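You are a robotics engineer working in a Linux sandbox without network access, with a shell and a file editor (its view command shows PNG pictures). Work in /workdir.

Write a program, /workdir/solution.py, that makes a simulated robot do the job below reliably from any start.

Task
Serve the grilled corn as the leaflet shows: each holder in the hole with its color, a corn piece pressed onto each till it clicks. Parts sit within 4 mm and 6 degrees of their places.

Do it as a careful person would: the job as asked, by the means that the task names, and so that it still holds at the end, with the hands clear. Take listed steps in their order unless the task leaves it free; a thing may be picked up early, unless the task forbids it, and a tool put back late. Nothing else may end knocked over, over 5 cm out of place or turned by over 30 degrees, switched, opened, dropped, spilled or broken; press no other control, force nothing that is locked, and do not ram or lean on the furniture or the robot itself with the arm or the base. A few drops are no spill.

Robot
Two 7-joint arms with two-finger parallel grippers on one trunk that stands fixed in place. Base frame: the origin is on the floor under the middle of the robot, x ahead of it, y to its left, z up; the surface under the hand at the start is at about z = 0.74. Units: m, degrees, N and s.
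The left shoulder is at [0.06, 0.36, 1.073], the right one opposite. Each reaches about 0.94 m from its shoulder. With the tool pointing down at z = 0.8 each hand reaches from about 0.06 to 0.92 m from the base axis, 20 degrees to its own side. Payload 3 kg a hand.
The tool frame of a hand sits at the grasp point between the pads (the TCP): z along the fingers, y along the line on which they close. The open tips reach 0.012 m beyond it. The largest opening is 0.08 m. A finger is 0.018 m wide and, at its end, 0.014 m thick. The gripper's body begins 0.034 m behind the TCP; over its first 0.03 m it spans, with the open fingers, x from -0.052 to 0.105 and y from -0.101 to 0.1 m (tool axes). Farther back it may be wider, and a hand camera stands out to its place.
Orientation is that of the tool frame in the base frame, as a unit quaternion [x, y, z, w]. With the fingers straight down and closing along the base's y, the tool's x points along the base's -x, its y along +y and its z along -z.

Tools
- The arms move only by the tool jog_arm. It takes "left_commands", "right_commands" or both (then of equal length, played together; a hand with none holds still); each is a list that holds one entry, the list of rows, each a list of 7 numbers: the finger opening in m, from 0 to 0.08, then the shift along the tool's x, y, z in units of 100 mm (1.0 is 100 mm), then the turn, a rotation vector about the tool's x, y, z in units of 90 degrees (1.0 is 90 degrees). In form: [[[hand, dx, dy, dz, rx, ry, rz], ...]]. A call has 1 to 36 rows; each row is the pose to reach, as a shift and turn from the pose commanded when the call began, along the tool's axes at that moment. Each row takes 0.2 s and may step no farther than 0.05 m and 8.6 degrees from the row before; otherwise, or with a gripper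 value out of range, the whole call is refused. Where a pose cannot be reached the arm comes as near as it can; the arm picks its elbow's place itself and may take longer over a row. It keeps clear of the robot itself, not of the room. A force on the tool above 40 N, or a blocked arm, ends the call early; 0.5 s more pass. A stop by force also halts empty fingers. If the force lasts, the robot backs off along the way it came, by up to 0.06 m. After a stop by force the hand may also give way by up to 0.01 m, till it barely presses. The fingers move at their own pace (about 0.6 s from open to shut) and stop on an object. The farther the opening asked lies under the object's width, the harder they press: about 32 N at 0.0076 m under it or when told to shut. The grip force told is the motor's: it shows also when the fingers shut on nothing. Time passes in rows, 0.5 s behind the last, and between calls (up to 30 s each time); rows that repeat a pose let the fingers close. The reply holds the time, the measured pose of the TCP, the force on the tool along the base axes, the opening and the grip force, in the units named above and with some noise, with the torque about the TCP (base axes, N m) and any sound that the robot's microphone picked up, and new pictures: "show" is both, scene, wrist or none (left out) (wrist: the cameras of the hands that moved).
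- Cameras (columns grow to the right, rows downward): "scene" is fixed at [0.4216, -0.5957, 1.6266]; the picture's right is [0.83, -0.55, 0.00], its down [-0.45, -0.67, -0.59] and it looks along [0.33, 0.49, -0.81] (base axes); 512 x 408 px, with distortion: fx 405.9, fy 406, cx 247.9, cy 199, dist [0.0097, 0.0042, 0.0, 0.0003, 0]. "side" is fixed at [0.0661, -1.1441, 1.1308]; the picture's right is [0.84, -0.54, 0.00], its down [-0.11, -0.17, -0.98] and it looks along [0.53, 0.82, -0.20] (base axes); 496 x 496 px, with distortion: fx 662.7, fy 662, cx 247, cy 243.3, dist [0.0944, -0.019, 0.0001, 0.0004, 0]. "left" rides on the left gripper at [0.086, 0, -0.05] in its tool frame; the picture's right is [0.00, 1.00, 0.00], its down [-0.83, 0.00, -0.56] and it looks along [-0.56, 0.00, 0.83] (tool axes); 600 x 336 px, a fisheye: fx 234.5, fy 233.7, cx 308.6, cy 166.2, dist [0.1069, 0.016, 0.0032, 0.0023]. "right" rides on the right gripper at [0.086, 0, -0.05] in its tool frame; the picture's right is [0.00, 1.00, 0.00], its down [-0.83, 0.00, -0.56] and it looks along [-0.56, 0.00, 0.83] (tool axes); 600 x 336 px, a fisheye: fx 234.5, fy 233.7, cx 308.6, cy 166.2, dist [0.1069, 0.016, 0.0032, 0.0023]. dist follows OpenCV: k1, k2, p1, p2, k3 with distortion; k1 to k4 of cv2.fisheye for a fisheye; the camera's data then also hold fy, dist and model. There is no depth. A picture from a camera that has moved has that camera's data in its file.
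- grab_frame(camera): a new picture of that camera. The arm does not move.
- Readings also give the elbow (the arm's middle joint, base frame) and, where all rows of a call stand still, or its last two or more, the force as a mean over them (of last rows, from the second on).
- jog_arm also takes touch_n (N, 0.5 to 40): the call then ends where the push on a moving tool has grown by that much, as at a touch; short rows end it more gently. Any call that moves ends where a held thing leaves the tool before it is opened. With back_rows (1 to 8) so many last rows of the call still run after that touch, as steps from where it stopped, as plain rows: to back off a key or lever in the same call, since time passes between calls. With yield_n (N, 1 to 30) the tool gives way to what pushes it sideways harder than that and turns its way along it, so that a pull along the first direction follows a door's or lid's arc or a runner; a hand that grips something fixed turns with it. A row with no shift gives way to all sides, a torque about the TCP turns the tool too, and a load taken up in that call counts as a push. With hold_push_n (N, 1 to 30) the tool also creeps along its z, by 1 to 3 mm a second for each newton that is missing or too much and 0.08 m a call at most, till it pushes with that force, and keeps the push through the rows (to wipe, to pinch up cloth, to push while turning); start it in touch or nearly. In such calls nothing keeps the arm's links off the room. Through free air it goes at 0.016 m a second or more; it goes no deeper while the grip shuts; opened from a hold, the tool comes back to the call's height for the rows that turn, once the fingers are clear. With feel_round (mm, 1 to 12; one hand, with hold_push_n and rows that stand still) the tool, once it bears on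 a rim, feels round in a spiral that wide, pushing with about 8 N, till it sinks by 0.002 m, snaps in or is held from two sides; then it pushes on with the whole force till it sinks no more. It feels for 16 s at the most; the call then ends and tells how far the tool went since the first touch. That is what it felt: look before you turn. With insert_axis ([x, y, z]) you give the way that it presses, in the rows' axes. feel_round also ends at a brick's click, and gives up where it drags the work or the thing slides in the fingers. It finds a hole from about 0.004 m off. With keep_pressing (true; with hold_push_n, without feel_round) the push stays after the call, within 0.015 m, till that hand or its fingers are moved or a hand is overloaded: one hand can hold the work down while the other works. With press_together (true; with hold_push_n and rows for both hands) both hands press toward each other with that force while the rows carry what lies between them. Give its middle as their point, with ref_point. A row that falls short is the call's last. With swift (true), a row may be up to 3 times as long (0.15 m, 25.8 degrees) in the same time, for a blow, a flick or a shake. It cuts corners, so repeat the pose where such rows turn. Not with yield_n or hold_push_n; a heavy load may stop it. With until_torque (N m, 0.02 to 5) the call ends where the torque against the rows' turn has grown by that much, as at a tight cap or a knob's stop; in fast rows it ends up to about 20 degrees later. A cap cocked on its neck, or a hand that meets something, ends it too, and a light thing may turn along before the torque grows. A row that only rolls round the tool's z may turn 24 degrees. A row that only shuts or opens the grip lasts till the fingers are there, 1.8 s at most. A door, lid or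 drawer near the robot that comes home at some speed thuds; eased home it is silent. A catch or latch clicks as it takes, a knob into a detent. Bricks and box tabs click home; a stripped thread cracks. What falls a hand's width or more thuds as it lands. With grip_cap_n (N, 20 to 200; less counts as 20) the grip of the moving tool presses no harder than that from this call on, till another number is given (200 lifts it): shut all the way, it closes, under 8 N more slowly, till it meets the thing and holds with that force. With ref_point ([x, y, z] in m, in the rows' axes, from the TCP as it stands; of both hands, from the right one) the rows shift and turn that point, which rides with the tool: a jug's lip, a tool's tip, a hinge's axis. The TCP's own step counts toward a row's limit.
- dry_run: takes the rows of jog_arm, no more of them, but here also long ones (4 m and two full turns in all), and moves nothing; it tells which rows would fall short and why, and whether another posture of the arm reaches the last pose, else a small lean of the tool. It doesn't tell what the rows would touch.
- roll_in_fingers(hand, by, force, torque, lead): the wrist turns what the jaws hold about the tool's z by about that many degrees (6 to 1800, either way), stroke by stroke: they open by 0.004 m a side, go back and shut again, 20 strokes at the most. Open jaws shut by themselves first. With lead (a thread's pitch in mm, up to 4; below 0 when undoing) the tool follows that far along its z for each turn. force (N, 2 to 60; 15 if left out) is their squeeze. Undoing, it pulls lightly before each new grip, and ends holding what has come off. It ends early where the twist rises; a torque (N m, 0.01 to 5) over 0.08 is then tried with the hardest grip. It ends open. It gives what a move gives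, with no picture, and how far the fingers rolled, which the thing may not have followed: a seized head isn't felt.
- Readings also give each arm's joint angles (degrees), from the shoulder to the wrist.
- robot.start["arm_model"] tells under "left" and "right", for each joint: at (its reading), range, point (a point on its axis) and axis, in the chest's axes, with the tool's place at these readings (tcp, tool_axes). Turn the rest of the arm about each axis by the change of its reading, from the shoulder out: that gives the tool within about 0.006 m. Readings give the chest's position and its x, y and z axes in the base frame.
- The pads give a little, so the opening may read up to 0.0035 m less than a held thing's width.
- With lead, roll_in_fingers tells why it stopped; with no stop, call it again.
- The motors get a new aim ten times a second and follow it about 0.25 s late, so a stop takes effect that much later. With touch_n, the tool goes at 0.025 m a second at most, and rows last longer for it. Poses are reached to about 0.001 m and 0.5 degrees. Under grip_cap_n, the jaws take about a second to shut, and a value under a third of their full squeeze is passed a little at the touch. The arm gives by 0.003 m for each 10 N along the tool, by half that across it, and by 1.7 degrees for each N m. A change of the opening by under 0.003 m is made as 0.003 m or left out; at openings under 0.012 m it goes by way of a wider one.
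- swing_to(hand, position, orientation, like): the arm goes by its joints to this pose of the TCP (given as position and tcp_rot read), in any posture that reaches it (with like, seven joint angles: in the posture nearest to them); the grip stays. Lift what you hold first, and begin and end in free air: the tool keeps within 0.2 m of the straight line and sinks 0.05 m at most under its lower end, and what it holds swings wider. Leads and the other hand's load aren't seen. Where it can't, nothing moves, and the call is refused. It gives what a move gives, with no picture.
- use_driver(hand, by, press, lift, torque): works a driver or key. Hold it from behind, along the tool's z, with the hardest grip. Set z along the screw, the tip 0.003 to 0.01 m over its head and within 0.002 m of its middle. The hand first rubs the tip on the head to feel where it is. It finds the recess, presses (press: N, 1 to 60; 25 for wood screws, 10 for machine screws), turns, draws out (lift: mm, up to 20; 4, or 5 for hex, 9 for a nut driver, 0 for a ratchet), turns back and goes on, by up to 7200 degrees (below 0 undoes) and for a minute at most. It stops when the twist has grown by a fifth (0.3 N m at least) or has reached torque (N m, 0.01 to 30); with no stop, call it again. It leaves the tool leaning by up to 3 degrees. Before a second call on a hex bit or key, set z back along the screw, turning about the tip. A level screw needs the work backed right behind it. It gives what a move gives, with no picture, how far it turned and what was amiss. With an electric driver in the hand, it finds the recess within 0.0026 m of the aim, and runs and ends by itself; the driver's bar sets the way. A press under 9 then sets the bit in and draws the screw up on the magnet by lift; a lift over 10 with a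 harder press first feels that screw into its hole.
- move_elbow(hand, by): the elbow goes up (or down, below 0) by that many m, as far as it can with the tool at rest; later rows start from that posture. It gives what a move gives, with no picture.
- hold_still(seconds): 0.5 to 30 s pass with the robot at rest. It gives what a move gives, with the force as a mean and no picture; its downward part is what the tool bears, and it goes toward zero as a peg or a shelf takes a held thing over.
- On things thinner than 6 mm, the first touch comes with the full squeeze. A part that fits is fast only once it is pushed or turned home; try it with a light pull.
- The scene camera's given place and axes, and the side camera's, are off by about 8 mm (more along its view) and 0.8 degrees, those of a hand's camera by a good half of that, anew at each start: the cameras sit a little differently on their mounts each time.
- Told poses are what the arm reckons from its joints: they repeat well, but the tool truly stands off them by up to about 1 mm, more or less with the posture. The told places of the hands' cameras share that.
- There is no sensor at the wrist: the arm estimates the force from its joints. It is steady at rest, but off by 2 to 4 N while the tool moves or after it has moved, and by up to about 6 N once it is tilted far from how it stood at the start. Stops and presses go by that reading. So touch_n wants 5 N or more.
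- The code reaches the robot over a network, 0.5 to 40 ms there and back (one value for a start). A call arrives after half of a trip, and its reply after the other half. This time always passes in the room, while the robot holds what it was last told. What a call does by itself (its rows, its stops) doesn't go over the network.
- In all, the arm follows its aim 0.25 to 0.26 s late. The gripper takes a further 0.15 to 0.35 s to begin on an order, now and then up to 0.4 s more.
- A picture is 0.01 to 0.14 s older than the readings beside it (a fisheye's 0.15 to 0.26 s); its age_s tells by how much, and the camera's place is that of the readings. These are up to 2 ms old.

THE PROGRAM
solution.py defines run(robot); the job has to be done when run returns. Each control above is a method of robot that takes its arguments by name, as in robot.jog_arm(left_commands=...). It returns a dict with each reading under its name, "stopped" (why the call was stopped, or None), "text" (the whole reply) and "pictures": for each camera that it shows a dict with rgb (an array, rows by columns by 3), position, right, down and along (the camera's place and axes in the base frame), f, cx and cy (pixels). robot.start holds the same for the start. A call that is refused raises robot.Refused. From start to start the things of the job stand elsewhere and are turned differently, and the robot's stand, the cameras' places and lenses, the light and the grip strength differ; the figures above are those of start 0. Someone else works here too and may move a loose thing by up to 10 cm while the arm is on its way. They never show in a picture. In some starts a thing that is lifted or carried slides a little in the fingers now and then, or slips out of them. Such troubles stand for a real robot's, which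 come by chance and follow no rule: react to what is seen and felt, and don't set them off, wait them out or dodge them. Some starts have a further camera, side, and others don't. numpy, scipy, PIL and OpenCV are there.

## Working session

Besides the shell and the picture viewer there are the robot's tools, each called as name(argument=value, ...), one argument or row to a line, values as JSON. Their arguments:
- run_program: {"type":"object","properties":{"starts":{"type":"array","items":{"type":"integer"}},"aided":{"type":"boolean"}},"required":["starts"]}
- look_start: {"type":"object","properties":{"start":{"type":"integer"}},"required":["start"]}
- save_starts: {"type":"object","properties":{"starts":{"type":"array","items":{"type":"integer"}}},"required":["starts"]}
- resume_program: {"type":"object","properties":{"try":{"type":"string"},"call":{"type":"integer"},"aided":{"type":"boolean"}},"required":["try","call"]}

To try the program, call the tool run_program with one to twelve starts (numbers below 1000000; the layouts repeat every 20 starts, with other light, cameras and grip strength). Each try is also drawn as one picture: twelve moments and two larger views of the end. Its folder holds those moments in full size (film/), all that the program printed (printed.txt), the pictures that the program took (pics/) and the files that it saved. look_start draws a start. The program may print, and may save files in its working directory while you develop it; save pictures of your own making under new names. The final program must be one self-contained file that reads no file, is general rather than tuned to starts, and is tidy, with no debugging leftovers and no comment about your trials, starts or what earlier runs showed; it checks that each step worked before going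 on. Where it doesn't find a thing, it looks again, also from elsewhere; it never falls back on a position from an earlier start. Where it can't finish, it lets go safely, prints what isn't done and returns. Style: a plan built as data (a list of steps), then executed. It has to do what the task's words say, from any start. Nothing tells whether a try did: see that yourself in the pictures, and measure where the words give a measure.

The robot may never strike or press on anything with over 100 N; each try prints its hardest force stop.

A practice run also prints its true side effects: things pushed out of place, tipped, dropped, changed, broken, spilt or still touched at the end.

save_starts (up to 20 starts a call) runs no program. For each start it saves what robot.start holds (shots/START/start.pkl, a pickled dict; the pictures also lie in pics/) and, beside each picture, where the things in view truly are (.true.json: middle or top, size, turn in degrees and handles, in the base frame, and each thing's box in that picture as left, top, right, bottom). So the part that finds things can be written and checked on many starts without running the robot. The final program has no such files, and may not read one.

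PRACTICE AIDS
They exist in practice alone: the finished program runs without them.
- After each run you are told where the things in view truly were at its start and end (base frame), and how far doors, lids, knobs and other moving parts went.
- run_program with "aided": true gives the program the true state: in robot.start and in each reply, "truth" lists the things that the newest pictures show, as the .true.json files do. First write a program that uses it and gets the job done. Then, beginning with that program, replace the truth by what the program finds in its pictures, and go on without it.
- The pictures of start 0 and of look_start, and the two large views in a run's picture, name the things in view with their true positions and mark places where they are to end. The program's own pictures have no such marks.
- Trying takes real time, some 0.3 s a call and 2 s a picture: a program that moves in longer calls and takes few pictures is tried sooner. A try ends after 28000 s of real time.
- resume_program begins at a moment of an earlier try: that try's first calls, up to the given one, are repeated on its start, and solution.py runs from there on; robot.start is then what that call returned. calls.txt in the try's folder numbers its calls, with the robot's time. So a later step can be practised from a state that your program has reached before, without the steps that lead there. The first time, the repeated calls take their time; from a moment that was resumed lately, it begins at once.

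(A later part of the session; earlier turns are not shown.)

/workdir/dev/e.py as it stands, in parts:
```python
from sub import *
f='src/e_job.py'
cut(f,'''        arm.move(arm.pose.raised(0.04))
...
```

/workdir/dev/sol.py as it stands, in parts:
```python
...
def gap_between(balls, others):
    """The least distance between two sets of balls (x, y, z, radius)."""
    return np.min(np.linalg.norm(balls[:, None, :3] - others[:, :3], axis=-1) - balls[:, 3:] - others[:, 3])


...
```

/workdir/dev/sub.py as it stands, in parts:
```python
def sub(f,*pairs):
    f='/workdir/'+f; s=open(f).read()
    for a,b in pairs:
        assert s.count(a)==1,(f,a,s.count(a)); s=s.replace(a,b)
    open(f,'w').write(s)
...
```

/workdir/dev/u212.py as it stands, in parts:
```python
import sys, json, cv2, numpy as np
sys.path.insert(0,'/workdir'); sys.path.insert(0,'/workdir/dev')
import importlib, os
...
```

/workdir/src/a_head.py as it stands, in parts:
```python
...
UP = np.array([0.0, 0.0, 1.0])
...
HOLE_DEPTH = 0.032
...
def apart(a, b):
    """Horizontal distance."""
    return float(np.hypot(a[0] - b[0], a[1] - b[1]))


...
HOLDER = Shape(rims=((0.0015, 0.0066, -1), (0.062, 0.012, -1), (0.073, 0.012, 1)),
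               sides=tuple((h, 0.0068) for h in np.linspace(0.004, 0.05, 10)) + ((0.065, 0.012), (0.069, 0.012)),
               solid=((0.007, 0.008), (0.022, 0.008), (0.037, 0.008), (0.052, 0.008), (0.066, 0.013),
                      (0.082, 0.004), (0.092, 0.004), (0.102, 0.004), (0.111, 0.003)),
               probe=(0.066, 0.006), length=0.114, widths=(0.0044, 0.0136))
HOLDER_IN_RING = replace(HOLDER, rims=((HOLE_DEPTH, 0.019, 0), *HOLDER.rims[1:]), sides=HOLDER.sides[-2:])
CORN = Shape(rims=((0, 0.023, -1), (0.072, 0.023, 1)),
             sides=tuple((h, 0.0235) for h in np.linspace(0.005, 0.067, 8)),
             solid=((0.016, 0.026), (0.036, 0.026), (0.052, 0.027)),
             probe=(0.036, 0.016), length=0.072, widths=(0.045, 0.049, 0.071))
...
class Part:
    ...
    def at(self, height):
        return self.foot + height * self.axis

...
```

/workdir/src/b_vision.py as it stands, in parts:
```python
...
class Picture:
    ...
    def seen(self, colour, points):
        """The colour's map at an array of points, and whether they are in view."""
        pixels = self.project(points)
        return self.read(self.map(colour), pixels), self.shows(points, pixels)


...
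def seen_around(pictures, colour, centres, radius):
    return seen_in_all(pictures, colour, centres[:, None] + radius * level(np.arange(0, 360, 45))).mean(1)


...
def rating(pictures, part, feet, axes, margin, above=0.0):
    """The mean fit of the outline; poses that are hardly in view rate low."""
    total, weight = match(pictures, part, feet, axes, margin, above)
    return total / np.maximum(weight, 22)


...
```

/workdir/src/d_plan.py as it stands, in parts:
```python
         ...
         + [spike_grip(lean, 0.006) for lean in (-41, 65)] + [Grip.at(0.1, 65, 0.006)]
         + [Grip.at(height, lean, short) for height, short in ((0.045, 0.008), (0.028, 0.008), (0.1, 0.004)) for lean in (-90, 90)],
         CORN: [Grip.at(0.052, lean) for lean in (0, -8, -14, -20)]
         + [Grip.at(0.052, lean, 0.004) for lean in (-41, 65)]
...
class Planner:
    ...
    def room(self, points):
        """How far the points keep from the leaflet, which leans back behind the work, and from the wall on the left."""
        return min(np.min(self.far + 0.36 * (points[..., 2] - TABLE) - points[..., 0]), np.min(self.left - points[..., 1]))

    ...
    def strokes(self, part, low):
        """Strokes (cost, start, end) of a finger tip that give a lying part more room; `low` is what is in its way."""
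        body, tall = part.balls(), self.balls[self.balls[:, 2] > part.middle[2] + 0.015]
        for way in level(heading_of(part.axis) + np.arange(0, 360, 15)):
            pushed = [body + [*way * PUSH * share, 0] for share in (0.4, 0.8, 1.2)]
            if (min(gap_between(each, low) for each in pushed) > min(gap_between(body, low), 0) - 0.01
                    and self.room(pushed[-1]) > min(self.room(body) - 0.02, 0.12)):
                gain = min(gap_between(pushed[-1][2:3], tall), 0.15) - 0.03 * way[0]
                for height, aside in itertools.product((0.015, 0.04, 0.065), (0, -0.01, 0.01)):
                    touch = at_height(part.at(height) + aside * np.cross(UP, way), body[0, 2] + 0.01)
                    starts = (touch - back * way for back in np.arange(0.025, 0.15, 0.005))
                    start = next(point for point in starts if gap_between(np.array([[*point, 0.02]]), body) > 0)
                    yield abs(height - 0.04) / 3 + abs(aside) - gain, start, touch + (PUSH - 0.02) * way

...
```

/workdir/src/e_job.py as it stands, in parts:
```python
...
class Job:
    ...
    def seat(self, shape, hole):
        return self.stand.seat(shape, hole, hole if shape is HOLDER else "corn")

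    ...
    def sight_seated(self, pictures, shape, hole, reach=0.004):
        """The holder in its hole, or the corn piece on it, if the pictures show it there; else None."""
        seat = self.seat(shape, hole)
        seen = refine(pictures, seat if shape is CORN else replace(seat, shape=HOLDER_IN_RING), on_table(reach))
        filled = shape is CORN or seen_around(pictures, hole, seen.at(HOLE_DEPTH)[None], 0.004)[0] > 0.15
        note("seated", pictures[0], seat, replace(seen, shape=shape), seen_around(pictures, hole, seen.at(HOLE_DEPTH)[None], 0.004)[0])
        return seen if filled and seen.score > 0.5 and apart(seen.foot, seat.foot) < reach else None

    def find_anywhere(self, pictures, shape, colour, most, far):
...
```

```bash
cd /workdir; cat src/b_vision.py
```

```text
# ---------------------------------------------------------------- pictures

# Hue, its spread and the least saturation.
HUES = {"red": (358, 9, 0.43), "green": (128, 42, 0.25), "blue": (219, 17, 0.30), "purple": (282, 34, 0.18),
        "wood": (17, 8, 0.20), "yellow": (47, 10, 0.50), "lemon": (58, 12, 0.22)}


def ramp(x, low, high):
    return np.clip((x - low) / (high - low), 0, 1)


def with_round_holes_filled(found):
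    contours, tree = cv2.findContours((found > 0.8).astype(np.uint8), cv2.RETR_CCOMP, cv2.CHAIN_APPROX_NONE)
    for i, contour in enumerate(contours):
        if tree[0, i, 3] >= 0 and cv2.contourArea(contour) > 0.8 * cv2.contourArea(cv2.convexHull(contour)):
            cv2.fillPoly(found, [contour], 1.0)
    return found


class Camera:
    """What is learnt about a hand camera: its colour cast, and how it truly sits on its mount."""

    def __init__(self):
        self.gain = None
        self.mount = np.zeros(6)    # shift (m) and turn (rad) in the camera's own axes

    def balance(self, rgb):
        """Scales the colours so that the grey table looks grey."""
        rgb = rgb.astype(np.float32) / 255
        if self.gain is None:
            hsv = cv2.cvtColor(rgb, cv2.COLOR_RGB2HSV)
            self.gain = 0.65 / np.median(rgb[(hsv[..., 1] < 0.2) & (hsv[..., 2] > 0.3)], axis=0)
        return rgb * self.gain


class Picture:
    def __init__(self, shot, camera, tcp, axes, opening):
        self.shot, self.camera, self.tcp, self.axes, self.opening = shot, camera, tcp, axes, opening
        self.rgb = camera.balance(shot["rgb"])
        self.maps, self.stand = {}, None
        self.clear = self.unhidden()

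    def pose(self):
        told = np.array([self.shot[k] for k in ("right", "down", "along")])
        mount = self.camera.mount
        return self.shot["position"] + mount[:3] @ told, cv2.Rodrigues(mount[3:])[0] @ told

    def project(self, points):
        position, axes = self.pose()
        local = (points - position) @ axes.T
        radius = np.hypot(local[..., 0], local[..., 1]) + 1e-9
        angle = np.arctan2(radius, local[..., 2])
        bent = angle * np.polyval([*self.shot["dist"][3::-1], 1.0], angle * angle)
        scale = (bent / radius)[..., None] * [self.shot["f"], self.shot["fy"]]
        return local[..., :2] * scale + [self.shot["cx"], self.shot["cy"]]

    def unhidden(self):
        """1 where the picture shows the room, 0 outside the lens and on the hand's own fingers."""
        mask = np.zeros(self.rgb.shape[:2], np.uint8)
        cv2.circle(mask, (round(self.shot["cx"]), round(self.shot["cy"])), round(1.2 * self.shot["f"]), 1, -1)
        for corners in box_corners(hand_boxes(self.opening)[:4]):
            pixels = self.project(self.tcp + corners @ self.axes.T)
            cv2.fillConvexPoly(mask, cv2.convexHull(pixels.round().astype(np.int32)), 0)
        mask[-25:] = 0
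        return cv2.erode(mask, np.ones((5, 5)), borderValue=0).astype(np.float32)

    def without(self, parts, stand=None):
        """The picture with these parts, and with what lies behind the stand, left out of all matches."""
        rest = copy.copy(self)
        rest.clear, rest.stand = self.clear.copy(), stand
        for ball in (ball for part in parts for ball in part.balls()):
            points = ball[:3] + ball[3] * np.concatenate([level(np.arange(0, 360, 30)), [UP, -UP]])
            cv2.fillConvexPoly(rest.clear, cv2.convexHull(self.project(points).round().astype(np.int32)), 0)
        return rest

    def map(self, colour):
        """How much each pixel looks like the colour, from 0 to 1."""
        if colour not in self.maps:
            rgb = cv2.GaussianBlur(self.rgb, (0, 0), 0.6)
            hue, saturation, value = cv2.split(cv2.cvtColor(rgb, cv2.COLOR_RGB2HSV))
            not_lilac = ramp((rgb[..., ::2].min(-1) - rgb[..., 1]) / (value + 0.01), 0.06, 0.03)
            if colour == "white":
                found = ramp(saturation, 0.42, 0.30) * ramp(value, 0.28, 0.42) * (1 - self.map("wood")) * not_lilac
            elif colour == "table":
                found = ramp(saturation, 0.40, 0.28) * ramp(value, 0.26, 0.34) * ramp(value, 0.95, 0.85) * not_lilac
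            elif colour == "corn":    # where it is over-exposed it looks lemon; its pale core counts too
                glare = ramp(self.shot["rgb"][..., 0].astype(np.float32), 232, 246)
                found = with_round_holes_filled(np.maximum(self.map("yellow"), glare * self.map("lemon")))
            elif colour == "kernels":
                found = np.log(value + 0.05) - cv2.GaussianBlur(np.log(value + 0.05), (0, 0), 6)
            elif colour == "bright":    # white, and lighter than what lies around it
                found = self.map("white") * ramp(cv2.morphologyEx(value, cv2.MORPH_TOPHAT, np.ones((21, 21))) / (value + 0.01), 0.08, 0.18)
            elif colour == "dark":
                found = ramp(value, 0.36, 0.24) * ramp(saturation * value, 0.12, 0.07)
            else:
                centre, spread, least = HUES[colour]
                found = (ramp(np.abs((hue - centre + 180) % 360 - 180), spread + 6, spread)
                         * ramp(saturation, least, least + 0.15) * ramp(saturation * value, 0.04, 0.09))
            self.maps[colour] = found.astype(np.float32)
        return self.maps[colour]

    def read(self, image, pixels):
        """The image's values at an array of pixels, 0 outside of it."""
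        count = pixels.size // 2
        rows = np.resize(pixels.astype(np.float32), (count // 256 + 1, 256, 2))
        values = cv2.remap(image, rows, None, cv2.INTER_LINEAR).reshape(-1, *image.shape[2:])
        return values[:count].reshape(pixels.shape[:-1] + image.shape[2:])

    def shows(self, points, pixels):
        """Whether points, which fall on these pixels, are in view."""
        shown = self.read(self.clear, pixels)
        if self.stand is not None:
            eye = self.pose()[0]
            at_top = eye + (points - eye) * (STAND_TOP - eye[2]) / np.minimum(points[..., 2:] - eye[2], -0.001)
            shown = shown * ~(self.stand.covers(at_top, 0.005) & (points[..., 2] < STAND_TOP - 0.005))
        return shown

    def seen(self, colour, points):
        """The colour's map at an array of points, and whether they are in view."""
        pixels = self.project(points)
        return self.read(self.map(colour), pixels), self.shows(points, pixels)


def table_grid(step, z, area=WORK_AREA):
    x, y = np.meshgrid(np.arange(*area[0], step), np.arange(*area[1], step))
    return np.stack([x, y, np.full_like(x, z)], -1)


def seen_in_all(pictures, colour, points):
    """The colour's map at the points, as a mean over the pictures that show them."""
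    found, shown = np.array([picture.seen(colour, points) for picture in pictures]).swapaxes(0, 1)
    return (found * shown).sum(0) / (shown.sum(0) + 0.05)


def seen_around(pictures, colour, centres, radius):
    return seen_in_all(pictures, colour, centres[:, None] + radius * level(np.arange(0, 360, 45))).mean(1)


# ---------------------------------------------------------------- matching outlines

def outline(shape, feet, axes, eye):
    """For many poses of a shape: points of its outline as seen from eye, the way out, and which count."""
    feet, axes = feet[:, None], axes[:, None]
    towards = eye - feet
    front = towards - dot(towards, axes) * axes
    reach = np.linalg.norm(front, axis=-1, keepdims=True) + 1e-9
    front = front / reach
    side = np.cross(axes, front)
    around = (np.arange(20)[:, None] + 0.5) * np.pi / 10
    radial = np.cos(around) * front + np.sin(around) * side
    points, ways, counts = [], [], []
    for height, radius, face in shape.rims:
        points.append(feet + height * axes + radius * radial)
        across, along = dot(eye - points[-1], radial), dot(eye - points[-1], axes)
        ways.append(np.sign(along) * unit(along * radial - across * axes))
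        counts.append(across * along * face <= 0)
    if shape.sides:
        height, radius = np.array(shape.sides).T[..., None]
        sine = np.minimum(radius / reach, 1)
        for sign in (-1, 1):
            ways.append(sine * front + sign * np.sqrt(1 - sine ** 2) * side)
            points.append(feet + height * axes + radius * ways[-1])
            counts.append(sine < 1)
    return np.concatenate(points, 1), np.concatenate(ways, 1), np.concatenate(counts, 1)[..., 0]


def match(pictures, part, feet, axes, margin, above=0.0):
    """For each pose of the part: how well its outline's points fit (1 each at best), and how many are in view.

    A margin of some pixels compares the colours inside and outside the outline; margin 0 rates
    the contrast right on it. What lies under the height `above` is hidden.
    """
    total, weight = 0.0, 0.0
    for picture in pictures:
        eye = picture.pose()[0]
        points, ways, counts = outline(part.shape, feet, axes, eye)
        pixels = picture.project(points)
        normals = unit(picture.project(points + 0.0005 * ways) - pixels)
        counts = counts * (points[..., 2] > above) * picture.shows(points, pixels)
        colour, offsets = picture.map(part.colour), max(margin, 1.0) * normals
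        inside = picture.read(colour, pixels - max(margin, 2.0) * normals)
        contrast = np.linalg.norm(picture.read(picture.rgb, pixels + offsets) - picture.read(picture.rgb, pixels - offsets), axis=-1)
        if margin:
            same = ramp(contrast, 0.3, 0.08) if part.colour == "white" else picture.read(colour, pixels + offsets)
            fit = inside * (2 - 0.7 * same) - 1
        else:
            fit = (0.2 + 0.8 * inside) * np.tanh(2.5 * contrast)
        total, weight = total + (fit * counts).sum(1), weight + counts.sum(1)
    return total, weight


def rating(pictures, part, feet, axes, margin, above=0.0):
    """The mean fit of the outline; poses that are hardly in view rate low."""
    total, weight = match(pictures, part, feet, axes, margin, above)
    return total / np.maximum(weight, 22)


def pixel_size(pictures, point):
    return min(np.linalg.norm(picture.pose()[0] - point) / picture.shot["f"] for picture in pictures)


def search(score, count, span, widest):
    """Coarse-to-fine search over `count` amounts from -1 to 1, where 1 is `span` pixels."""
    steps = 9 if count < 3 else 7
    grid = np.array(list(itertools.product(np.linspace(-1, 1, steps), repeat=count)))
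    best, scale = np.zeros(count), 1.0
    while scale * span > 0.15:
        margin = 0 if scale * span < 2.5 else min(max(scale * span / 3, 2.5), widest)
        amounts = best + scale * grid
        best, scale = amounts[score(amounts, margin).argmax()], scale * 0.4
    return best


def refine(pictures, part, shifts, turns=(), pivot=None, above=0.0, stiffness=0.0):
    """The pose near the part's that fits best. Shifts and turns (rotation vectors) span the search."""
    pivot = part.middle if pivot is None else pivot
    shifts, turns = np.reshape(shifts, (-1, 3)), np.reshape(turns, (-1, 3))
    pixel = pixel_size(pictures, part.middle)
    widest = max(0.7 * min(abs(rim[1]) for rim in part.shape.rims) / pixel, 1.5)

    def poses(amounts):
        rotations = Rotation.from_rotvec(amounts[:, len(shifts):] @ turns, degrees=True)
        return pivot + amounts[:, :len(shifts)] @ shifts + rotations.apply(part.foot - pivot), rotations.apply(part.axis)

    def score(amounts, margin):
        return match(pictures, part, *poses(amounts), margin, above)[0] - stiffness * np.sum(amounts ** 2, 1)

    best = search(score, len(shifts) + len(turns), np.linalg.norm(shifts, axis=1).max() / pixel, widest)
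    feet, axes = poses(best[None])
    margin = min(widest, max(3.0, 0.0025 / pixel))
    return replace(part, foot=feet[0], axis=axes[0], score=rating(pictures, part, feet, axes, margin, above)[0])


def on_table(reach):
    return reach * np.eye(3)[:2]


# ---------------------------------------------------------------- the stand

def locate_stand(pictures, yaws=range(0, 360, 5)):
    """The score and the pose at which a wooden top with five coloured rings fits best."""
    step, half = 0.006, 31
    grid = table_grid(step, STAND_TOP, ((0.2, 1.05), (-0.7, 0.7)))
    wood = seen_in_all(pictures, "wood", grid)
    paint = np.max([seen_in_all(pictures, colour, grid) for colour in COLOURS], axis=0)
    offsets = table_grid(1, 0, ((-half, half + 1),) * 2) * step
    best = (-np.inf, None)
    for yaw in yaws:
        local = offsets @ turn(UP, yaw)
        beyond = np.maximum(np.abs(local[..., 0]) - STAND_LENGTH / 2, np.abs(local[..., 1]) - STAND_WIDTH / 2)
        from_hole = np.linalg.norm(local[:, :, None] - HOLES, axis=-1).min(-1)
        rings, top, border = (from_hole > 0.007) & (from_hole < 0.019), (beyond < 0) & (from_hole > 0.023), abs(beyond - 0.014) < 0.01
        rings, top, border = (mask.astype(np.float32) / mask.sum() for mask in (rings, top, border))
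        scores = (cv2.filter2D(wood, -1, top - rings - 0.5 * border, borderType=cv2.BORDER_CONSTANT)
                  + cv2.filter2D(paint, -1, rings - top, borderType=cv2.BORDER_CONSTANT))
        if scores.max() > best[0]:
            best = (scores.max(), Stand(grid.reshape(-1, 3)[scores.argmax()], yaw))
    return best


def refine_stand(pictures, stand, done):
    """The score and the pose near the given one at which the stand, with what is on it, fits best."""
    parts = [stand.seat(CORN, hole, "corn") if hole in done[CORN]
             else replace(stand.seat(HOLDER, hole, hole), shape=HOLDER_IN_RING) if hole in done[HOLDER]
             else stand.ring(hole) for hole in COLOURS]

    def score(amounts, margin):
        rotations = Rotation.from_rotvec(amounts[:, 2:] * 6 * UP, degrees=True)
        centres, axes = stand.centre + amounts[:, :2] @ on_table(0.012), np.tile(UP, (len(amounts), 1))
        return sum(match(pictures, part, centres + rotations.apply(part.foot - stand.centre), axes, margin)[0] for part in parts)

    best = search(score, 3, 0.012 / pixel_size(pictures, stand.centre), 3.0)
    return score(best[None], 3.0)[0], replace(stand, centre=stand.centre + best[:2] @ on_table(0.012), yaw=stand.yaw + 6 * best[2])


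def ring_colours(pictures, stand):
    """The colour of each hole's ring."""
    shares = np.array([seen_around(pictures, colour, stand.place(HOLES), 0.013) for colour in COLOURS]).T
    return tuple(COLOURS[i] for i in linear_sum_assignment(-shares)[1])


def sight_rings(picture, stand, reach):
    """The rings that are plain to see near their expected places, as (hole's number, ring)."""
    rings = [refine([picture], stand.ring(colour), on_table(reach)) for colour in stand.colours]
    return [(i, ring) for i, ring in enumerate(rings) if ring.score > 0.7
            and picture.seen("wood", ring.foot + 0.02 * level(np.arange(0, 360, 30))[None])[1].min() > 0.9]


def calibrate(camera, pictures, stand):
    """Fits the camera's mount and the stand's pose to several views; also gives the misfit in pixels."""
    sightings = []

    def misfit(x):
        camera.mount = x[:6]
        holes = Stand(x[6:9], x[9]).place(HOLES)
        errors = [(picture.project(holes[numbers]) - pixels).ravel() for picture, numbers, pixels in sightings]
        return np.concatenate([*errors, x[:3] / 0.02, x[3:6] / 0.025, [(x[8] - STAND_TOP) / 0.001]])

    for reach in (0.016, 0.005):
        sightings.clear()
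        for picture in pictures:
            rings = sight_rings(picture, stand, reach)
            if rings:
                sightings.append((picture, [i for i, _ in rings], picture.project(np.array([r.foot for _, r in rings]))))
        if sum(len(numbers) for _, numbers, _ in sightings) < 12:
            return stand, np.inf
        fit = least_squares(misfit, [*camera.mount, *stand.centre, stand.yaw], loss="soft_l1", f_scale=0.5,
                            x_scale=[0.001] * 9 + [0.1])
        camera.mount, stand = fit.x[:6], replace(stand, centre=fit.x[6:9], yaw=fit.x[9])
    return stand, np.percentile(np.abs(fit.fun[:-7]), 85)


# ---------------------------------------------------------------- holders and corn

def resting(shape, spots, heading=None):
    """Feet and axes of a shape that stands, or lies along a heading, with its probe over spots of a floor."""
    if heading is None:
        return spots, np.broadcast_to(UP, spots.shape)
    axis, height = (level(heading), 0.0235) if shape is CORN else (unit(level(heading) + 0.08 * UP), 0.012)
    return spots + height * UP - shape.probe[0] * axis, np.broadcast_to(axis, spots.shape)


def on_black_tray(pictures, spots):
    return seen_around(pictures, "dark", spots, 0.02) > 0.4


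def sunk(part):
    """How deep a holder stands in a socket or a hole."""
    if part.shape is HOLDER and not part.lying:
        for bottom, top in ((TRAY_FLOOR, SOCKET_TOP), (STAND_TOP - HOLE_DEPTH, STAND_TOP)):
            if abs(part.foot[2] - bottom) < 0.003:
                return top - bottom
    return 0.0


def in_shadow(part):
    """A lying holder shows little colour in the shadow of the hand that comes for it."""
    return part.shape is HOLDER and part.lying


def hidden_under(part):
    """Under this height a standing holder is inside something, or takes on the colour of its floor."""
    return part.foot[2] + max(1.1 * sunk(part), 0.02) if part.shape is HOLDER and not part.lying else 0.0


def settle(pictures, part, reach):
    """Refines the pose of a part that rests on something."""
    return refine(pictures, part, on_table(reach), [14 * UP] if part.lying else [], above=hidden_under(part))


def settle_propped(pictures, part):
    """The part as it is or, if that fits better, propped up on something like the rim of a tray."""
    if part.score > 0.88 or part.colour == "white" or not (part.lying or part.shape is CORN):
        return part
    middle, axis, half, chance = part.middle, part.axis, part.shape.length / 2, np.random.default_rng(0)
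    for spread in 0.005 * 0.8 ** np.arange(9):
        middles, axes = middle + chance.normal(0, spread, (200, 3)), unit(axis + chance.normal(0, 35 * spread, (200, 3)))
        best = np.argsort(-rating(pictures, part, middles - half * axes, axes, 2.0))[:10]
        middle, axis = middles[best].mean(0), unit(axes[best].mean(0))
    propped = settle(pictures, replace(part, foot=middle - half * axis, axis=axis), 0.002)
    return propped if propped.score > part.score + 0.03 and propped.leaning and middle[2] > part.middle[2] - 0.003 else part


def overlap(a, b):
    first, second = a.balls(), b.balls()
    distances = np.linalg.norm(first[:, None, :3] - second[:, :3], axis=-1)
    return np.any(distances < 0.72 * (first[:, 3:] + second[:, 3]))


def distinct(parts, most):
    """The best parts that match well enough and do not overlap."""
    found = []
    for part in sorted(parts, key=lambda p: -p.score):
        if part.score > 0.55 and not any(overlap(part, other) for other in found):
            found.append(part)
    return found[:most]


def guesses(pictures, shape, colour, floor, headings):
    """The best poses over the spots of a floor: standing (the heading None) or lying along the headings."""
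    height, radius = shape.probe
    feet, axes = resting(shape, floor, headings[0])
    centres, key = feet + height * axes, "bright" if colour == "white" else colour
    likely = seen_in_all(pictures, key, centres + radius * level(0)) > 0.3
    likely[likely] = seen_around(pictures, key, centres[likely], radius) > 0.45
    for heading in headings:
        feet, axes = resting(shape, floor[likely], heading)
        feet = feet[seen_in_all(pictures, colour if heading is None else key, feet + 0.03 * axes) > 0.4]
        if len(feet):
            model = Part(shape, colour, feet[0], axes[0])
            scores = rating(pictures, model, feet, axes[:len(feet)], 3.0 if shape is CORN else 2.0, hidden_under(model))
            yield from (replace(model, foot=feet[i], score=scores[i]) for i in np.argsort(-scores)[:400] if scores[i] > 0.1)


def find_parts(pictures, shape, colour, floor, most, lying=True):
    """Candidates for the parts of one colour that rest on a floor. A lying corn piece may be end for end."""
    left = list(guesses(pictures, shape, colour, floor, [None]))
    if lying:
        left += guesses(pictures, shape, colour, floor, range(0, 180, 15) if shape is CORN else range(0, 360, 10))
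    left.sort(key=lambda guess: -guess.score)
    tried = []
    while left and len(tried) < 2 * most + 2:
        guess = left[0]
        tried.append(settle_propped(pictures, settle(pictures, guess, 0.008)))
        left = [g for g in left if g.lying != guess.lying or apart(g.middle, guess.middle) > 0.028]
    return tried


def spike_darkness(pictures, holder):
    """How much darker a holder's spike looks than what lies on both sides of it."""
    spike, darkness = holder.at(np.linspace(0.086, 0.106, 6)[:, None]), []
    for picture in pictures:
        if picture.shows(spike, picture.project(spike)).all():
            across = unit(np.cross(holder.axis, picture.pose()[0] - holder.foot))
            pixels = picture.project(spike + np.linspace(-0.006, 0.006, 9)[:, None, None] * across)
            light = picture.read(picture.rgb, pixels).max(-1) + 0.01
            darkness.append(np.median(1 - light[2:-2].min(0) / light[[0, -1]].min(0)))
    return np.mean(darkness or [0.0])


def stands_out(pictures, holder):
    """Whether a white holder is more than a patch of the pale table: by its light back if it lies, else by its spike."""
    if holder.lying:
        back = holder.at(np.linspace(0.008, 0.068, 7)[:, None]) + 0.004 * UP
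        return holder.score > 0.63 and seen_in_all(pictures, "bright", back).min() > 0.55
    return holder.score + 0.6 * spike_darkness(pictures, holder) > 0.77


def close_under_fingers(picture, holder):
    """Whether the top of a held holder's head is dark from the finger tips, as it is unless it has slid."""
    closing, around = picture.axes[:, 1], np.linspace(-0.6, 0.6, 9)[:, None]
    radial = np.cos(around) * np.cross(holder.axis, closing) + np.sin(around) * closing
    tops = holder.at(HEAD_TOP + np.linspace(-0.002, 0.002, 5)[:, None, None])
    face, wall = (picture.read(picture.rgb, picture.project(tops + offsets)).max(-1)
                  for offsets in (0.009 * radial, 0.012 * radial - 0.0035 * holder.axis))
    return np.percentile(face / (wall + 0.001), 80, axis=1).min() < 0.6


def holder_in_hand(picture, holder, knocked):
    """The pose of a held holder, which may have slid down between the pads or, if knocked, swung about them.

    The rims tell that; the flanks only tell the place along the line on which the fingers close.
    """
    def fit(slid, swung, play):
        swing = turn(closing, swung)
        rims = replace(holder, shape=replace(HOLDER, sides=()), axis=swing @ holder.axis,
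                       foot=picture.tcp + swing @ (holder.at(-slid) - picture.tcp))
        rims = refine([picture], rims, [0.0004 * play * np.cross(closing, rims.axis), 0.003 * rims.axis],
                      [play * closing], picture.tcp, stiffness=1.0)
        return refine([picture], replace(rims, shape=HOLDER), [0.002 * closing])

    def end_fits(part):
        end = replace(part, shape=replace(HOLDER, rims=HOLDER.rims[:1], sides=()))
        total, weight = match([picture], end, part.foot[None], part.axis[None], 4.0)
        return total[0] > 0.85 * weight[0]

    closing = picture.axes[:, 1]
    best = fit(0, 0, 2.5)
    if knocked and not end_fits(best):
        swings = (fit(0, swung, 2.5) for swung in range(-20, 21, 4))
        return max(filter(end_fits, swings), key=lambda part: part.score, default=best)
    if close_under_fingers(picture, holder):
        return best
    slides = HEAD_TOP + np.arange(0.02, 0.046, 0.005) - np.dot(picture.tcp - holder.foot, holder.axis)
    for play in (0.3, 3):
        if best.score < 0.9:    # the plainer explanation stands unless another fits clearly better
            other = max((fit(slid, 0, play) for slid in slides), key=lambda part: part.score)
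            best = other if other.score > best.score + 0.04 else best
    return best


def corn_in_hand(picture, before, corn):
    """The pose of a held corn piece, from its kernels as the picture before the grip showed them."""
    def pattern(of, points):
        pixels = of.project(of.tcp + points @ of.axes.T)
        values = of.read(of.map("kernels"), pixels)
        return unit(values - values.mean(-1, keepdims=True))

    foot, axis = (corn.foot - before.tcp) @ before.axes, corn.axis @ before.axes
    eye, closing = (before.pose()[0] - before.tcp) @ before.axes - foot, np.array([0.0, 1.0, 0.0])
    front, across = unit(eye - np.dot(eye, axis) * axis), np.cross(closing, axis)
    height, around = (grid.reshape(-1, 1) for grid in np.meshgrid(np.arange(0.003, 0.07, 0.0016), np.arange(-0.7, 0.71, 0.1)))
    points = foot + height * axis + 0.0225 * (np.cos(around) * front + np.sin(around) * np.cross(axis, front))
    points = points[before.seen("corn", before.tcp + points @ before.axes.T)[1] > 0.9]
    known, ways = pattern(before, points), np.array([axis, closing, across]) / 1000

    def shifted(amounts, what):
        """Amounts: mm along the piece, along the closing line and across, and degrees about that line."""
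        rotations = Rotation.from_rotvec(amounts[:, 3:] * closing, degrees=True).as_matrix()
        return what @ rotations.swapaxes(1, 2) + (amounts[:, :3] @ ways)[:, None]

    def misfit(amounts):
        return np.concatenate([pattern(picture, shifted(amounts[None], points))[0] - known, amounts / [300, 300, 20, 300]])

    grid = np.array(list(itertools.product(np.arange(-30, 6.1, 1.2), np.arange(-4.5, 4.6, 1.5), [0], np.arange(-9, 9.1, 1))))
    likeness = np.concatenate([pattern(picture, shifted(some, points)) @ known for some in np.array_split(grid, 40)])
    firsts = grid[np.argsort(-likeness)[:8]]
    best = min((least_squares(misfit, first, jac=slopes(misfit)) for first in firsts), key=lambda fit: fit.cost)
    ends = shifted(best.x[None], np.array([foot, foot + axis]))[0]
    return replace(corn, foot=picture.tcp + picture.axes @ (ends[0] * [1, 0, 1]), axis=picture.axes @ (ends[1] - ends[0]),
                   score=1 - best.cost)


def slopes(function, step=0.15):
    return lambda x: np.array([function(x + d) - function(x - d) for d in step * np.eye(len(x))]).T / (2 * step)


def bore_darkness(picture, centre, normal):
    """How much darker the middle of a corn piece's end face is than the core around it."""
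    across = unit(np.cross(normal, picture.pose()[0] - centre))
    a, b = np.meshgrid(*[np.arange(-0.012, 0.0121, 0.001)] * 2)
    points = centre + a[..., None] * across + b[..., None] * np.cross(normal, across)
    light = cv2.GaussianBlur(picture.read(picture.rgb, picture.project(points)).mean(-1), (0, 0), 1.2)
    radius = np.hypot(a, b)
    return 1 - light[radius < 0.005].min() / np.median(light[abs(radius - 0.009) < 0.002])
```

```bash
cd /workdir; cat dev/holderdrop.py; echo ------; cat dev/mc3.py; echo -----; cat dev/ss.py; echo ----; cat dev/why.py; echo ---; cat dev/summ.sh; cat dev/final.py; ls runs | tail -20
```

```text
_deliver = Job.deliver; _D = dict(rng=np.random.default_rng(), had=set())
def _dd(self):
    rng = _D['rng']; load = self.load; arm = load.arm
    if load.part.colour not in _D['had'] and load.hole and (len(_D['had']) == 0 or rng.random() < 0.6):
        _D['had'].add(load.part.colour)
        z = 0.965 if self.done[HOLDER] else 0.955
        arm.move(arm.pose.at_height(z + 0.02))
        a = arm.pose; b = load.place.at_height(z + 0.02); s = rng.uniform(0.15, 0.8)
        p = replace(a.towards(b, s), pitch=rng.choice([-18, 18]))
        if not self.planner().in_reach(arm, p): p = replace(p, pitch=-18)
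        arm.move(p)
        if all(apart(q.middle, p.tcp) > 0.09 for q in self.loose + self.seated()): arm.move(p.at_height(0.90))
        _w('   !! DROP', load.part.colour, arm.tcp * 1000)
        arm.fingers(0.06); arm.still(3)
        raise Slip('dropped')
    _D['had'].add(load.part.colour)
    return _deliver(self)
_dd.__name__ = 'deliver'; Job.deliver = _dd
_fill = Job.fill
def _fl(self, shape, hole):
    if shape is HOLDER: _fill(self, shape, hole)
_fl.__name__ = 'fill'; Job.fill = _fl
Job.report = lambda self: print(len(self.done[HOLDER]), 'holders in')
------
from mc import *
import sol
def nudge(self,part):
    t0=time.time()
    uneven = np.insert(self.grid[self.bare < 0.5] + 0.005 * UP, 3, 0.004, axis=1)
    pl=self.planner(part); push = pl.push(self.arms, part, uneven); self.log+=' P%s(%.0fs)'%('' if push else 'none',time.time()-t0)
    if push:
        way=unit(push[2].tcp-push[1].tcp); rng=self.rng; low=np.concatenate([pl.balls,uneven])
        for k in range(60):
            c=part.at(.066)+way*PUSH*rng.uniform(.4,1.1); z=part.at(.066)[2]-.012
            if z>.78 and not self.stand.covers(c): z=TABLE
            q=Part(HOLDER,part.colour,*resting(HOLDER,at_height(c,z),heading_of(part.axis)+rng.normal(0,30*(1-k/60))),.9)
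            if gap_between(q.balls(),low)>min(gap_between(part.balls(),low),0)-.003: break
        self.update(part,q)
    return bool(push)
sol.Job.nudge=nudge
def play(job,h):
    for _ in range(8):
        try: t=job.choose(HOLDER,h)
        except NoWay: return False
        except Trouble: continue
        job.log+=' %s%d'%(t.arm.side[0],t.grip.lean); job.loose.remove(t.part)
        if t.hole==h: job.done[HOLDER].add(h); return True
        job.loose.append(t.goal)
def case(seed):
    job,part,holes,k=make(seed); h=holes[k]; hd=heading_of(part.axis); t0=time.time(); job.log=''; job.rng=np.random.default_rng(seed)
    loc=(part.middle-job.stand.centre)@turn(UP,job.stand.yaw); gap=np.hypot(max(abs(loc[0])-.155,0),max(abs(loc[1])-.06,0))
    ok=play(job,h)
    if not ok:
        for g in holes[k+1:]: t11.play(job,HOLDER,g)
        job.log+=' //'; ok=play(job,h)
    return seed,'k%d %s hd%.0f gap%.0f rel%.0f'%(k,(part.middle*1e3).round(),hd,gap*1e3,(hd-job.stand.yaw+90)%180-90),job.log,bool(ok),time.time()-t0
if __name__=='__main__':
    a,b=map(int,sys.argv[1:3]); R=[]
    with Pool(2) as p:
        for r in p.imap(case,range(a,b)):
            R.append(r)
            if 'P' in r[2]: print(*r[:4],'%.0fs'%r[4],flush=True)
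    print('ok',sum(r[3] for r in R),'of',len(R),'time',np.percentile([r[4] for r in R],[50,90,100]))
-----
# seated check: scores of true and false cases, whole outline against head only
from rv import *
import re
from multiprocessing import Pool
HEAD=replace(HOLDER,rims=HOLDER.rims[1:],sides=HOLDER.sides[-2:])
def one(d):
    out=[]
    try: L=runlog(os.path.basename(d))
    except Exception: return out
    N=sorted(L)
    for line in open(d+'/trace.txt'):
        m=re.match(r'\s*\d+ #(\d+) +seated (\w+)@\[(.*?)\] sc (\S+) err \[(.*?)\] tilt (\S+)/.* (\S+)$',line)
        if not m or m[2]=='corn' or int(m[1]) not in L: continue
        n=int(m[1]); e=np.array(m[5].split(),float); ok=np.abs(e).max()<6 and m[6]=='0'
        own=any(t=='seated' for t,_ in L[n]['notes']); ks=[n] if own else N[N.index(n)-1:N.index(n)+1]
        if float(m[4])<.3 and not ok: continue
        if ok and own and m[2]!='white' and n%4: continue
        P=[pic(L[k]) for k in ks]; c=np.array(m[3].split(),float)/1e3; p=Part(HEAD,m[2],c-.057*UP,UP)
        out.append((ok,m[2]=='white',own,float(m[4]),rating(P,p,p.foot[None],UP[None],3.0)[0],float(m[7]),os.path.basename(d),n))
    return out
if __name__=='__main__':
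    with Pool(2) as p: R=sum(p.map(one,sorted(glob.glob('/workdir/runs/02[0-9]_*')+glob.glob('/workdir/runs/03[34]_*'))),[])
    for w in (False,True):
      for own in (True,False):
        A=np.array([r[3:6] for r in R if r[0] and r[1]==w and r[2]==own])
        if len(A): print('true white',w,'close',own,len(A),'score',np.percentile(A[:,0],[0,2,10,50]),'head',np.percentile(A[:,1],[0,2,10,50]),'fill',np.percentile(A[:,2],[0,2,10,50]))
    for r in R:
        if not r[0]: print('false',r[1:3],np.array(r[3:6]),r[6:])
----
# why.py RUN:call:colour ... : why a lying holder has no pick
from ev import *
import re,t11
def state(run,call):
    job=t11.job_for(int(run.split('start')[1])%20); job.planner(); T=open(f'/workdir/runs/{run}/trace.txt').read().split('\n')
    i=[i for i,l in enumerate(T) if f'#{call} again' in l][0]; v=re.findall(r'-?\d+\.?\d*',T[i].split('again')[1])
    job.stand=Stand(np.array(v[:3],float)/1e3,float(v[3]),COLOURS); job.loose=[p for p in job.loose if p.shape is CORN]
    for l in T[i+1:]:
        m=re.match(r'\s+(\w+)@\[(.*?)\]( L\S+)?',l)
        if not m: break
        if m[1]=='corn': continue
        c=np.array(m[2].split(),float)/1e3; ax=unit(level(float(m[3][2:]))+.08*UP) if m[3] else UP; job.loose.append(Part(HOLDER,m[1],c-.057*ax,ax,.9))
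    job.done[HOLDER]=set(COLOURS)-{p.colour for p in job.loose}; return job
if __name__=='__main__':
  for a in sys.argv[1:]:
    run,call,col=a.split(':'); job=state(run,call); part=[p for p in job.loose if p.colour==col][0]; pl=job.planner(part)
    print(a,part.middle,'%.0f'%heading_of(part.axis),'far %.3f'%pl.far,job.done[HOLDER])
    for g in GRIPS[HOLDER][4:]:
        for yaw in (0,180):
            p=g.pose(part,heading_of(part.axis)+yaw)
            if not -43<p.pitch<68: continue
            B=hand_boxes(.03); C=p.tcp+box_corners(B)@p.axes.T
            print('  lean %d h %.3f yaw %.0f p %.0f'%(g.lean,(p.tcp-part.foot)@part.axis,(p.yaw+180)%360-180,p.pitch),'stand %.1f tall %.1f room %.1f'%(1e3*pl.gap(p,B,pl.balls[:119]),1e3*pl.gap(p,B,pl.balls[119:]),1e3*(pl.room(C)+.01)),'reach',[int(any(pl.in_reach(arm,replace(p,yaw=p.yaw+k)) for k in (0,-360,360))) for arm in job.arms],[int(any(arm.forearm_for(replace(p,yaw=p.yaw+k)) is not None for k in (0,-360,360))) for arm in job.arms])
---
#!/bin/bash
# summary of the newest batch
cd /workdir/runs; b=${1:-$(ls | tail -1 | cut -d_ -f1)}
for d in ${b}_*; do echo "== $d $(tail -1 $d/trace.txt)"; grep -E "PRINT|!!|moved|feel|ends|Error|TRANSFER.*(None|lean -?[1-9])" $d/trace.txt | cut -c1-${2:-130} | head -${3:-14}; done
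import re,glob,ast,builtins
src=''.join(open(f).read() for f in sorted(glob.glob('/workdir/src/*.py')))
src=src.replace('def note(*args):\n    pass\n\n\n','')
src=''.join(l for l in src.splitlines(True) if not re.match(r'\s*note\(',l))
src=src.rstrip('\n')+'\n'
assert 'note(' not in src
tree=ast.parse(src)
names={}
for n in ast.walk(tree):
    if isinstance(n,ast.Name): names.setdefault(n.id,[0,0])[isinstance(n.ctx,ast.Load)]+=1
    if isinstance(n,ast.Attribute): names.setdefault(n.attr,[0,0])[isinstance(n.ctx,ast.Load)]+=1
for n in ast.walk(tree):
    if isinstance(n,(ast.FunctionDef,ast.ClassDef)) and not n.name.startswith('__') and n.name!='run' and not names.get(n.name,[0,0])[1]: print('unused def',n.name)
    if isinstance(n,(ast.Import,ast.ImportFrom)):
        for a in n.names:
            if not names.get(a.asname or a.name,[0,0])[1]: print('unused import',a.name)
    if isinstance(n,ast.FunctionDef):
        st={x.id for x in ast.walk(n) if isinstance(x,ast.Name) and isinstance(x.ctx,ast.Store)}|{a.arg for a in n.args.args}
        ld={x.id for x in ast.walk(n) if isinstance(x,ast.Name) and isinstance(x.ctx,ast.Load)}
        u=st-ld-{'_','self'}
        if u: print('unused in',n.name,u)
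for k,(s,l) in names.items():
    if s and not l and k!='_': print('stored only',k)
open('/workdir/solution.py','w').write(src); print(src.count('\n'),'lines; longest',max(map(len,src.splitlines())))
032_start316
032_start317
032_start318
032_start319
032_start320
032_start321
032_start322
032_start323
033_start0
033_start1
033_start2
033_start3
033_start4
033_start5
034_start2
034_start3
034_start5
034_start6
034_start7
034_start8
```

```bash
cd /workdir; cp -r src src_034; cat dev/sub.py; cat > /tmp/e1.py <<'E'
import sys; sys.path.insert(0,'/workdir/dev')
from sub import *
sub('src/a_head.py',('''HOLDER_IN_RING = replace(HOLDER, rims=((HOLE_DEPTH, 0.019, 0), *HOLDER.rims[1:]), sides=HOLDER.sides[-2:])
''','''HOLDER_HEAD = replace(HOLDER, rims=HOLDER.rims[1:], sides=HOLDER.sides[-2:])
HOLDER_IN_RING = replace(HOLDER_HEAD, rims=((HOLE_DEPTH, 0.019, 0), *HOLDER_HEAD.rims))
'''))
sub('src/b_vision.py',('''def close_under_fingers(''','''def stands_in_ring(pictures, holder):
    """Whether more than the ring's colour speaks for a holder in it: the hole is filled, and the head is over it."""
    head = rating(pictures, replace(holder, shape=HOLDER_HEAD), holder.foot[None], UP[None], 3.0)[0]
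    return head > 0.42 and seen_around(pictures, holder.colour, holder.at(HOLE_DEPTH)[None], 0.004)[0] > 0.15


def close_under_fingers('''))
sub('src/e_job.py',('''        filled = shape is CORN or seen_around(pictures, hole, seen.at(HOLE_DEPTH)[None], 0.004)[0] > 0.15
''',''),('''        return seen if filled and seen.score > 0.5 and apart(seen.foot, seat.foot) < reach else None
''','''        fits = seen.score > 0.5 and apart(seen.foot, seat.foot) < reach
        return seen if fits and (shape is CORN or stands_in_ring(pictures, seen)) else None
'''))
sub('src/d_plan.py',('for lean in (-90, 90)],\n         CORN','for lean in (-85, 85)],\n         CORN'))
E
python3 /tmp/e1.py; python3 dev/final.py; cat dev/build.sh; cat dev/mc.py; cat dev/t11.py
```

```text
def sub(f,*pairs):
    f='/workdir/'+f; s=open(f).read()
    for a,b in pairs:
        assert s.count(a)==1,(f,a,s.count(a)); s=s.replace(a,b)
    open(f,'w').write(s)
def cut(f,a,b,new):
    f='/workdir/'+f; s=open(f).read(); i=s.index(a); j=s.index(b,i) if b else len(s)
    open(f,'w').write(s[:i]+new+s[j:])
unused in shut_on {'part', 'axes', 'tcp'}
1663 lines; longest 139
#!/bin/bash
cd /workdir; cat src/*.py dev/trace.py > solution.py; python3 -m py_compile solution.py && wc -l solution.py
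from ev import *
import t11
from multiprocessing import Pool
def make(seed):
    rng=np.random.default_rng(seed); s=seed%20; job=t11.job_for(s); job.planner()
    for p in job.loose:
        if p.shape is CORN: job.far=max(job.far,p.middle[0]+.035)
    holes=job.holes_for(HOLDER); k=rng.integers(5)
    for h in holes[:k]: job.done[HOLDER].add(h)
    job.loose=[p for p in job.loose if p.shape is CORN or p.colour not in holes[:k]]
    h=holes[k]; old=[p for p in job.loose if p.colour==h][0]; job.loose.remove(old)
    H=[p.foot for p in t11.job_for(s).loose if p.shape is HOLDER]; tc=np.mean(H,0); ty=heading_of(H[0]-tc)+45
    pl=job.planner()
    for _ in range(500):
        c=old.foot+rng.uniform(0.1,1)*(job.stand.hole(h)-old.foot)+rng.normal(0,.03,3)
        def floor(q):
            l=abs((q-tc)@turn(UP,ty)); return STAND_TOP if job.stand.covers(q) else TRAY_FLOOR if max(l[:2])<.1 else TABLE
        hd=rng.uniform(0,360); z=floor(c); part=Part(HOLDER,h,*resting(HOLDER,at_height(c,z),hd),.9)
        if floor(part.foot)!=z or floor(part.at(.07))!=z or (z<.78 and floor(part.at(.114))>.78): continue
        B=part.balls(); d=np.linalg.norm(B[:,None,:3]-pl.balls[:,:3],axis=-1)-B[:,3:]-pl.balls[:,3]
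        if d.min()>-.003 and B[:,0].max()<pl.far: break
    job.loose.append(part); return job,part,holes,k
def case(seed):
    job,part,holes,k=make(seed); h=holes[k]; hd=heading_of(part.axis); t0=time.time()
    loc=(part.middle-job.stand.centre)@turn(UP,job.stand.yaw); gap=np.hypot(max(abs(loc[0])-.155,0),max(abs(loc[1])-.06,0))
    o=t11.play(job,HOLDER,h)
    if 'FAIL' in o or 'LOOP' in o:
        for g in holes[k+1:]: t11.play(job,HOLDER,g)
        o+=' // '+t11.play(job,HOLDER,h)
    return seed,'k%d %s hd%.0f gap%.0f rel%.0f'%(k,(part.middle*1e3).round(),hd,gap*1e3,(hd-job.stand.yaw+90)%180-90),o,time.time()-t0
if __name__=='__main__':
    a,b=map(int,sys.argv[1:3]); R=[]
    with Pool(2) as p:
        for r in p.imap(case,range(a,b)):
            R.append(r)
            if 'FAIL' in r[2] or 'LOOP' in r[2] or len(sys.argv)>3: print(*r[:3],'%.0fs'%r[3],flush=True)
    print('first',sum('//' not in r[2] for r in R),'second',sum('//' in r[2] and r[2].endswith(';') for r in R),'of',len(R),'legs',Counter(r[2].count('(') for r in R),'time',np.percentile([r[3] for r in R],[50,90,100]))
from ev import *
import json
def job_for(s):
    class R: start=pickle.load(open(f'../shots/{s}/start.pkl','rb'))
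    T={}
    for f in glob.glob(f'../shots/{s}/pics/*.true.json'):
        J=json.load(open(f)); J=J if isinstance(J,list) else J.get('things',J)
        for t in J: T[(t['name'],tuple(t['centre']))]=t
    T=list(T.values()); job=Job(R)
    t=[t for t in T if 'stand' in t['name']][0]; job.stand=Stand(at_height(t['centre'],STAND_TOP),t['yaw'],COLOURS)
    for t in T:
        c=np.array(t['centre'])
        if 'holder' in t['name']: job.loose.append(Part(HOLDER,t['name'].split()[0],c-.057*UP,UP,.9))
        if 'piece' in t['name']: job.loose.append(Part(CORN,'corn',*resting(CORN,c,None if c[2]>.772 else t['yaw']),.9,True))
    job.bare[:]=1; job.flat[:]=1
    for t in T:
        if 'tray' in t['name'] or 'stand' in t['name'] or 'napkin' in t['name']:
            loc=(job.grid-t['centre'])@turn(UP,t.get('yaw',0)); h=(.155,.06) if 'stand' in t['name'] else (.11,.11)
            job.bare[(abs(loc[...,0])<h[0])&(abs(loc[...,1])<h[1])]=0
    job.bare[job.grid[...,0]<.33]=0
    return job
def play(job,shape,hole):
    out=''
    for _ in range(5):
        t0=time.time()
        try: t=job.choose(shape,hole)
        except Trouble as e: return out+' FAIL'
        pl=t.place
        out+=f" {t.arm.side[0]}{t.grip.lean}({t.pick.yaw:.0f}>{pl.yaw:.0f})"+('' if time.time()-t0<5 else '[%.0fs]'%(time.time()-t0)); job.loose.remove(t.part)
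        if t.hole==hole: job.done[shape].add(hole); return out+';'
        job.loose.append(replace(t.goal,end_known=True))
    return out+' LOOP'
if __name__=='__main__':
  for s in map(int,sys.argv[1:]):
    job=job_for(s); o=''; n=[sum(p.shape is x for p in job.loose) for x in (HOLDER,CORN)]
    for shape,holes in [(sh,job.holes_for(sh)) for sh in (HOLDER,CORN)]:
        for h in holes: o+=play(job,shape,h)
        o+=' |'
    print(s,' '.join(x for x in o.replace('|','').split(';') if x.count('(')>1),flush=True)
```

```bash
cd /workdir; cat > /tmp/e2.py <<'E'
import sys; sys.path.insert(0,'/workdir/dev')
from sub import *
sub('src/d_plan.py',('self.room(pushed[-1]) > min(self.room(body) - 0.02, 0.12)):','self.room(pushed[-1]) > min(self.room(body) - 0.005, 0.12)):'),
('''                gain = min(gap_between(pushed[-1][2:3], tall), 0.15) - 0.03 * way[0]
''','''                lengthwise = abs(way @ part.axis)    # pushed from the side, it tends to swing round instead
                gain = min(gap_between(pushed[-1][2:3], tall), 0.15) - 0.04 * way[0] + 0.08 * lengthwise ** 2
'''))
E
python3 /tmp/e2.py; cd dev; head -12 ev.py; (time timeout 560 python3 mc3.py 0 80) 2>&1 | tail -40
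```

```text
import sys,time,pickle,numpy as np,cv2
np.set_printoptions(suppress=True,precision=2,linewidth=200)
import glob,os
src=''.join(open(f).read() for f in sorted(glob.glob('/workdir/src/*.py')))
open('/workdir/dev/sol.py','w').write(src)
sys.path.insert(0,'/workdir/dev')
from sol import *
from logs import log
from mont import mont
STARTS=[1,2,4,5,9,13,16,18]
def pics(L,side,tag,cam): return [Picture(l['pic'],cam,l['p'],l['R'],l['width']) for l in L if l['side']==side and l['tag'].startswith(tag)]
def tru(L,name):
1 k2 [603. 113. 751.] hd163 gap44 rel-6  P(0s) l85 l65 l0 True 21s
5 k3 [695. 141. 751.] hd138 gap30 rel-6  P(0s) P(0s) r65 l0 True 3s
7 k4 [743. 244. 755.] hd109 gap251 rel-83  P(1s) l65 r0 True 3s
11 k0 [762. 139. 751.] hd-26 gap51 rel-42  Pnone(8s) // l-85 l65 l0 True 21s
15 k4 [581.  14. 751.] hd53 gap14 rel-9  P(2s) P(2s) P(5s) l85 l65 l0 True 27s
20 k4 [703. 102. 751.] hd26 gap27 rel-29  P(2s) P(0s) r-85 l65 r0 True 24s
27 k0 [639. 175. 755.] hd157 gap200 rel-35  Pnone(7s) // r-41 r0 True 14s
29 k4 [657.  30. 751.] hd7 gap39 rel-40  P(1s) P(0s) l-85 r65 r0 True 28s
32 k4 [552. 112. 751.] hd-10 gap50 rel9  P(0s) P(0s) l65 l0 True 5s
34 k0 [737.  -2. 751.] hd-32 gap8 rel-6  Pnone(2s) // Pnone(2s) False 5s
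36 k1 [688. 170. 751.] hd-176 gap122 rel6  Pnone(8s) // l85 l65 r0 True 21s
38 k1 [736. 298. 755.] hd14 gap139 rel-23  Pnone(11s) // l-85 l65 l0 True 32s
40 k2 [710. 155. 751.] hd-28 gap55 rel-83  Pnone(20s) // l-85 r65 l0 True 38s
42 k0 [692. 227. 751.] hd-9 gap157 rel-20  Pnone(11s) // l-85 l65 l0 True 29s
43 k2 [663. 346. 755.] hd81 gap160 rel4  Pnone(9s) // l65 l0 True 12s
50 k3 [690.  27. 798.] hd-127 gap0 rel-45  P(3s) l65 r0 True 9s
51 k1 [747. 229. 755.] hd78 gap142 rel62  Pnone(7s) // l85 r65 r0 True 25s
52 k4 [551.  89. 751.] hd-11 gap28 rel8  P(0s) P(0s) r-85 l65 l0 True 21s
54 k1 [723. 185. 751.] hd164 gap170 rel10  Pnone(15s) // l65 l0 True 18s
56 k1 [669.  77. 751.] hd-6 gap28 rel-4  Pnone(8s) // P(4s) P(0s) P(1s) P(0s) r-85 l65 r0 True 32s
57 k0 [795.  74. 751.] hd56 gap32 rel-31  Pnone(6s) // Pnone(6s) False 13s
58 k2 [743. 196. 751.] hd-168 gap39 rel-25  Pnone(13s) // P(5s) l85 r65 r0 True 36s
60 k0 [814.  -2. 751.] hd-116 gap3 rel9  Pnone(2s) // Pnone(2s) False 4s
65 k0 [729. 269. 755.] hd-20 gap154 rel16  Pnone(6s) // l-85 r65 r0 True 30s
69 k0 [737.  54. 751.] hd-26 gap35 rel-73  Pnone(7s) // P(1s) l-85 r65 r0 True 28s
72 k4 [588. 105. 751.] hd-33 gap55 rel-14  P(0s) l-85 l65 l0 True 25s

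real	9m20.031s
user	0m1.405s
sys	0m0.253s
```

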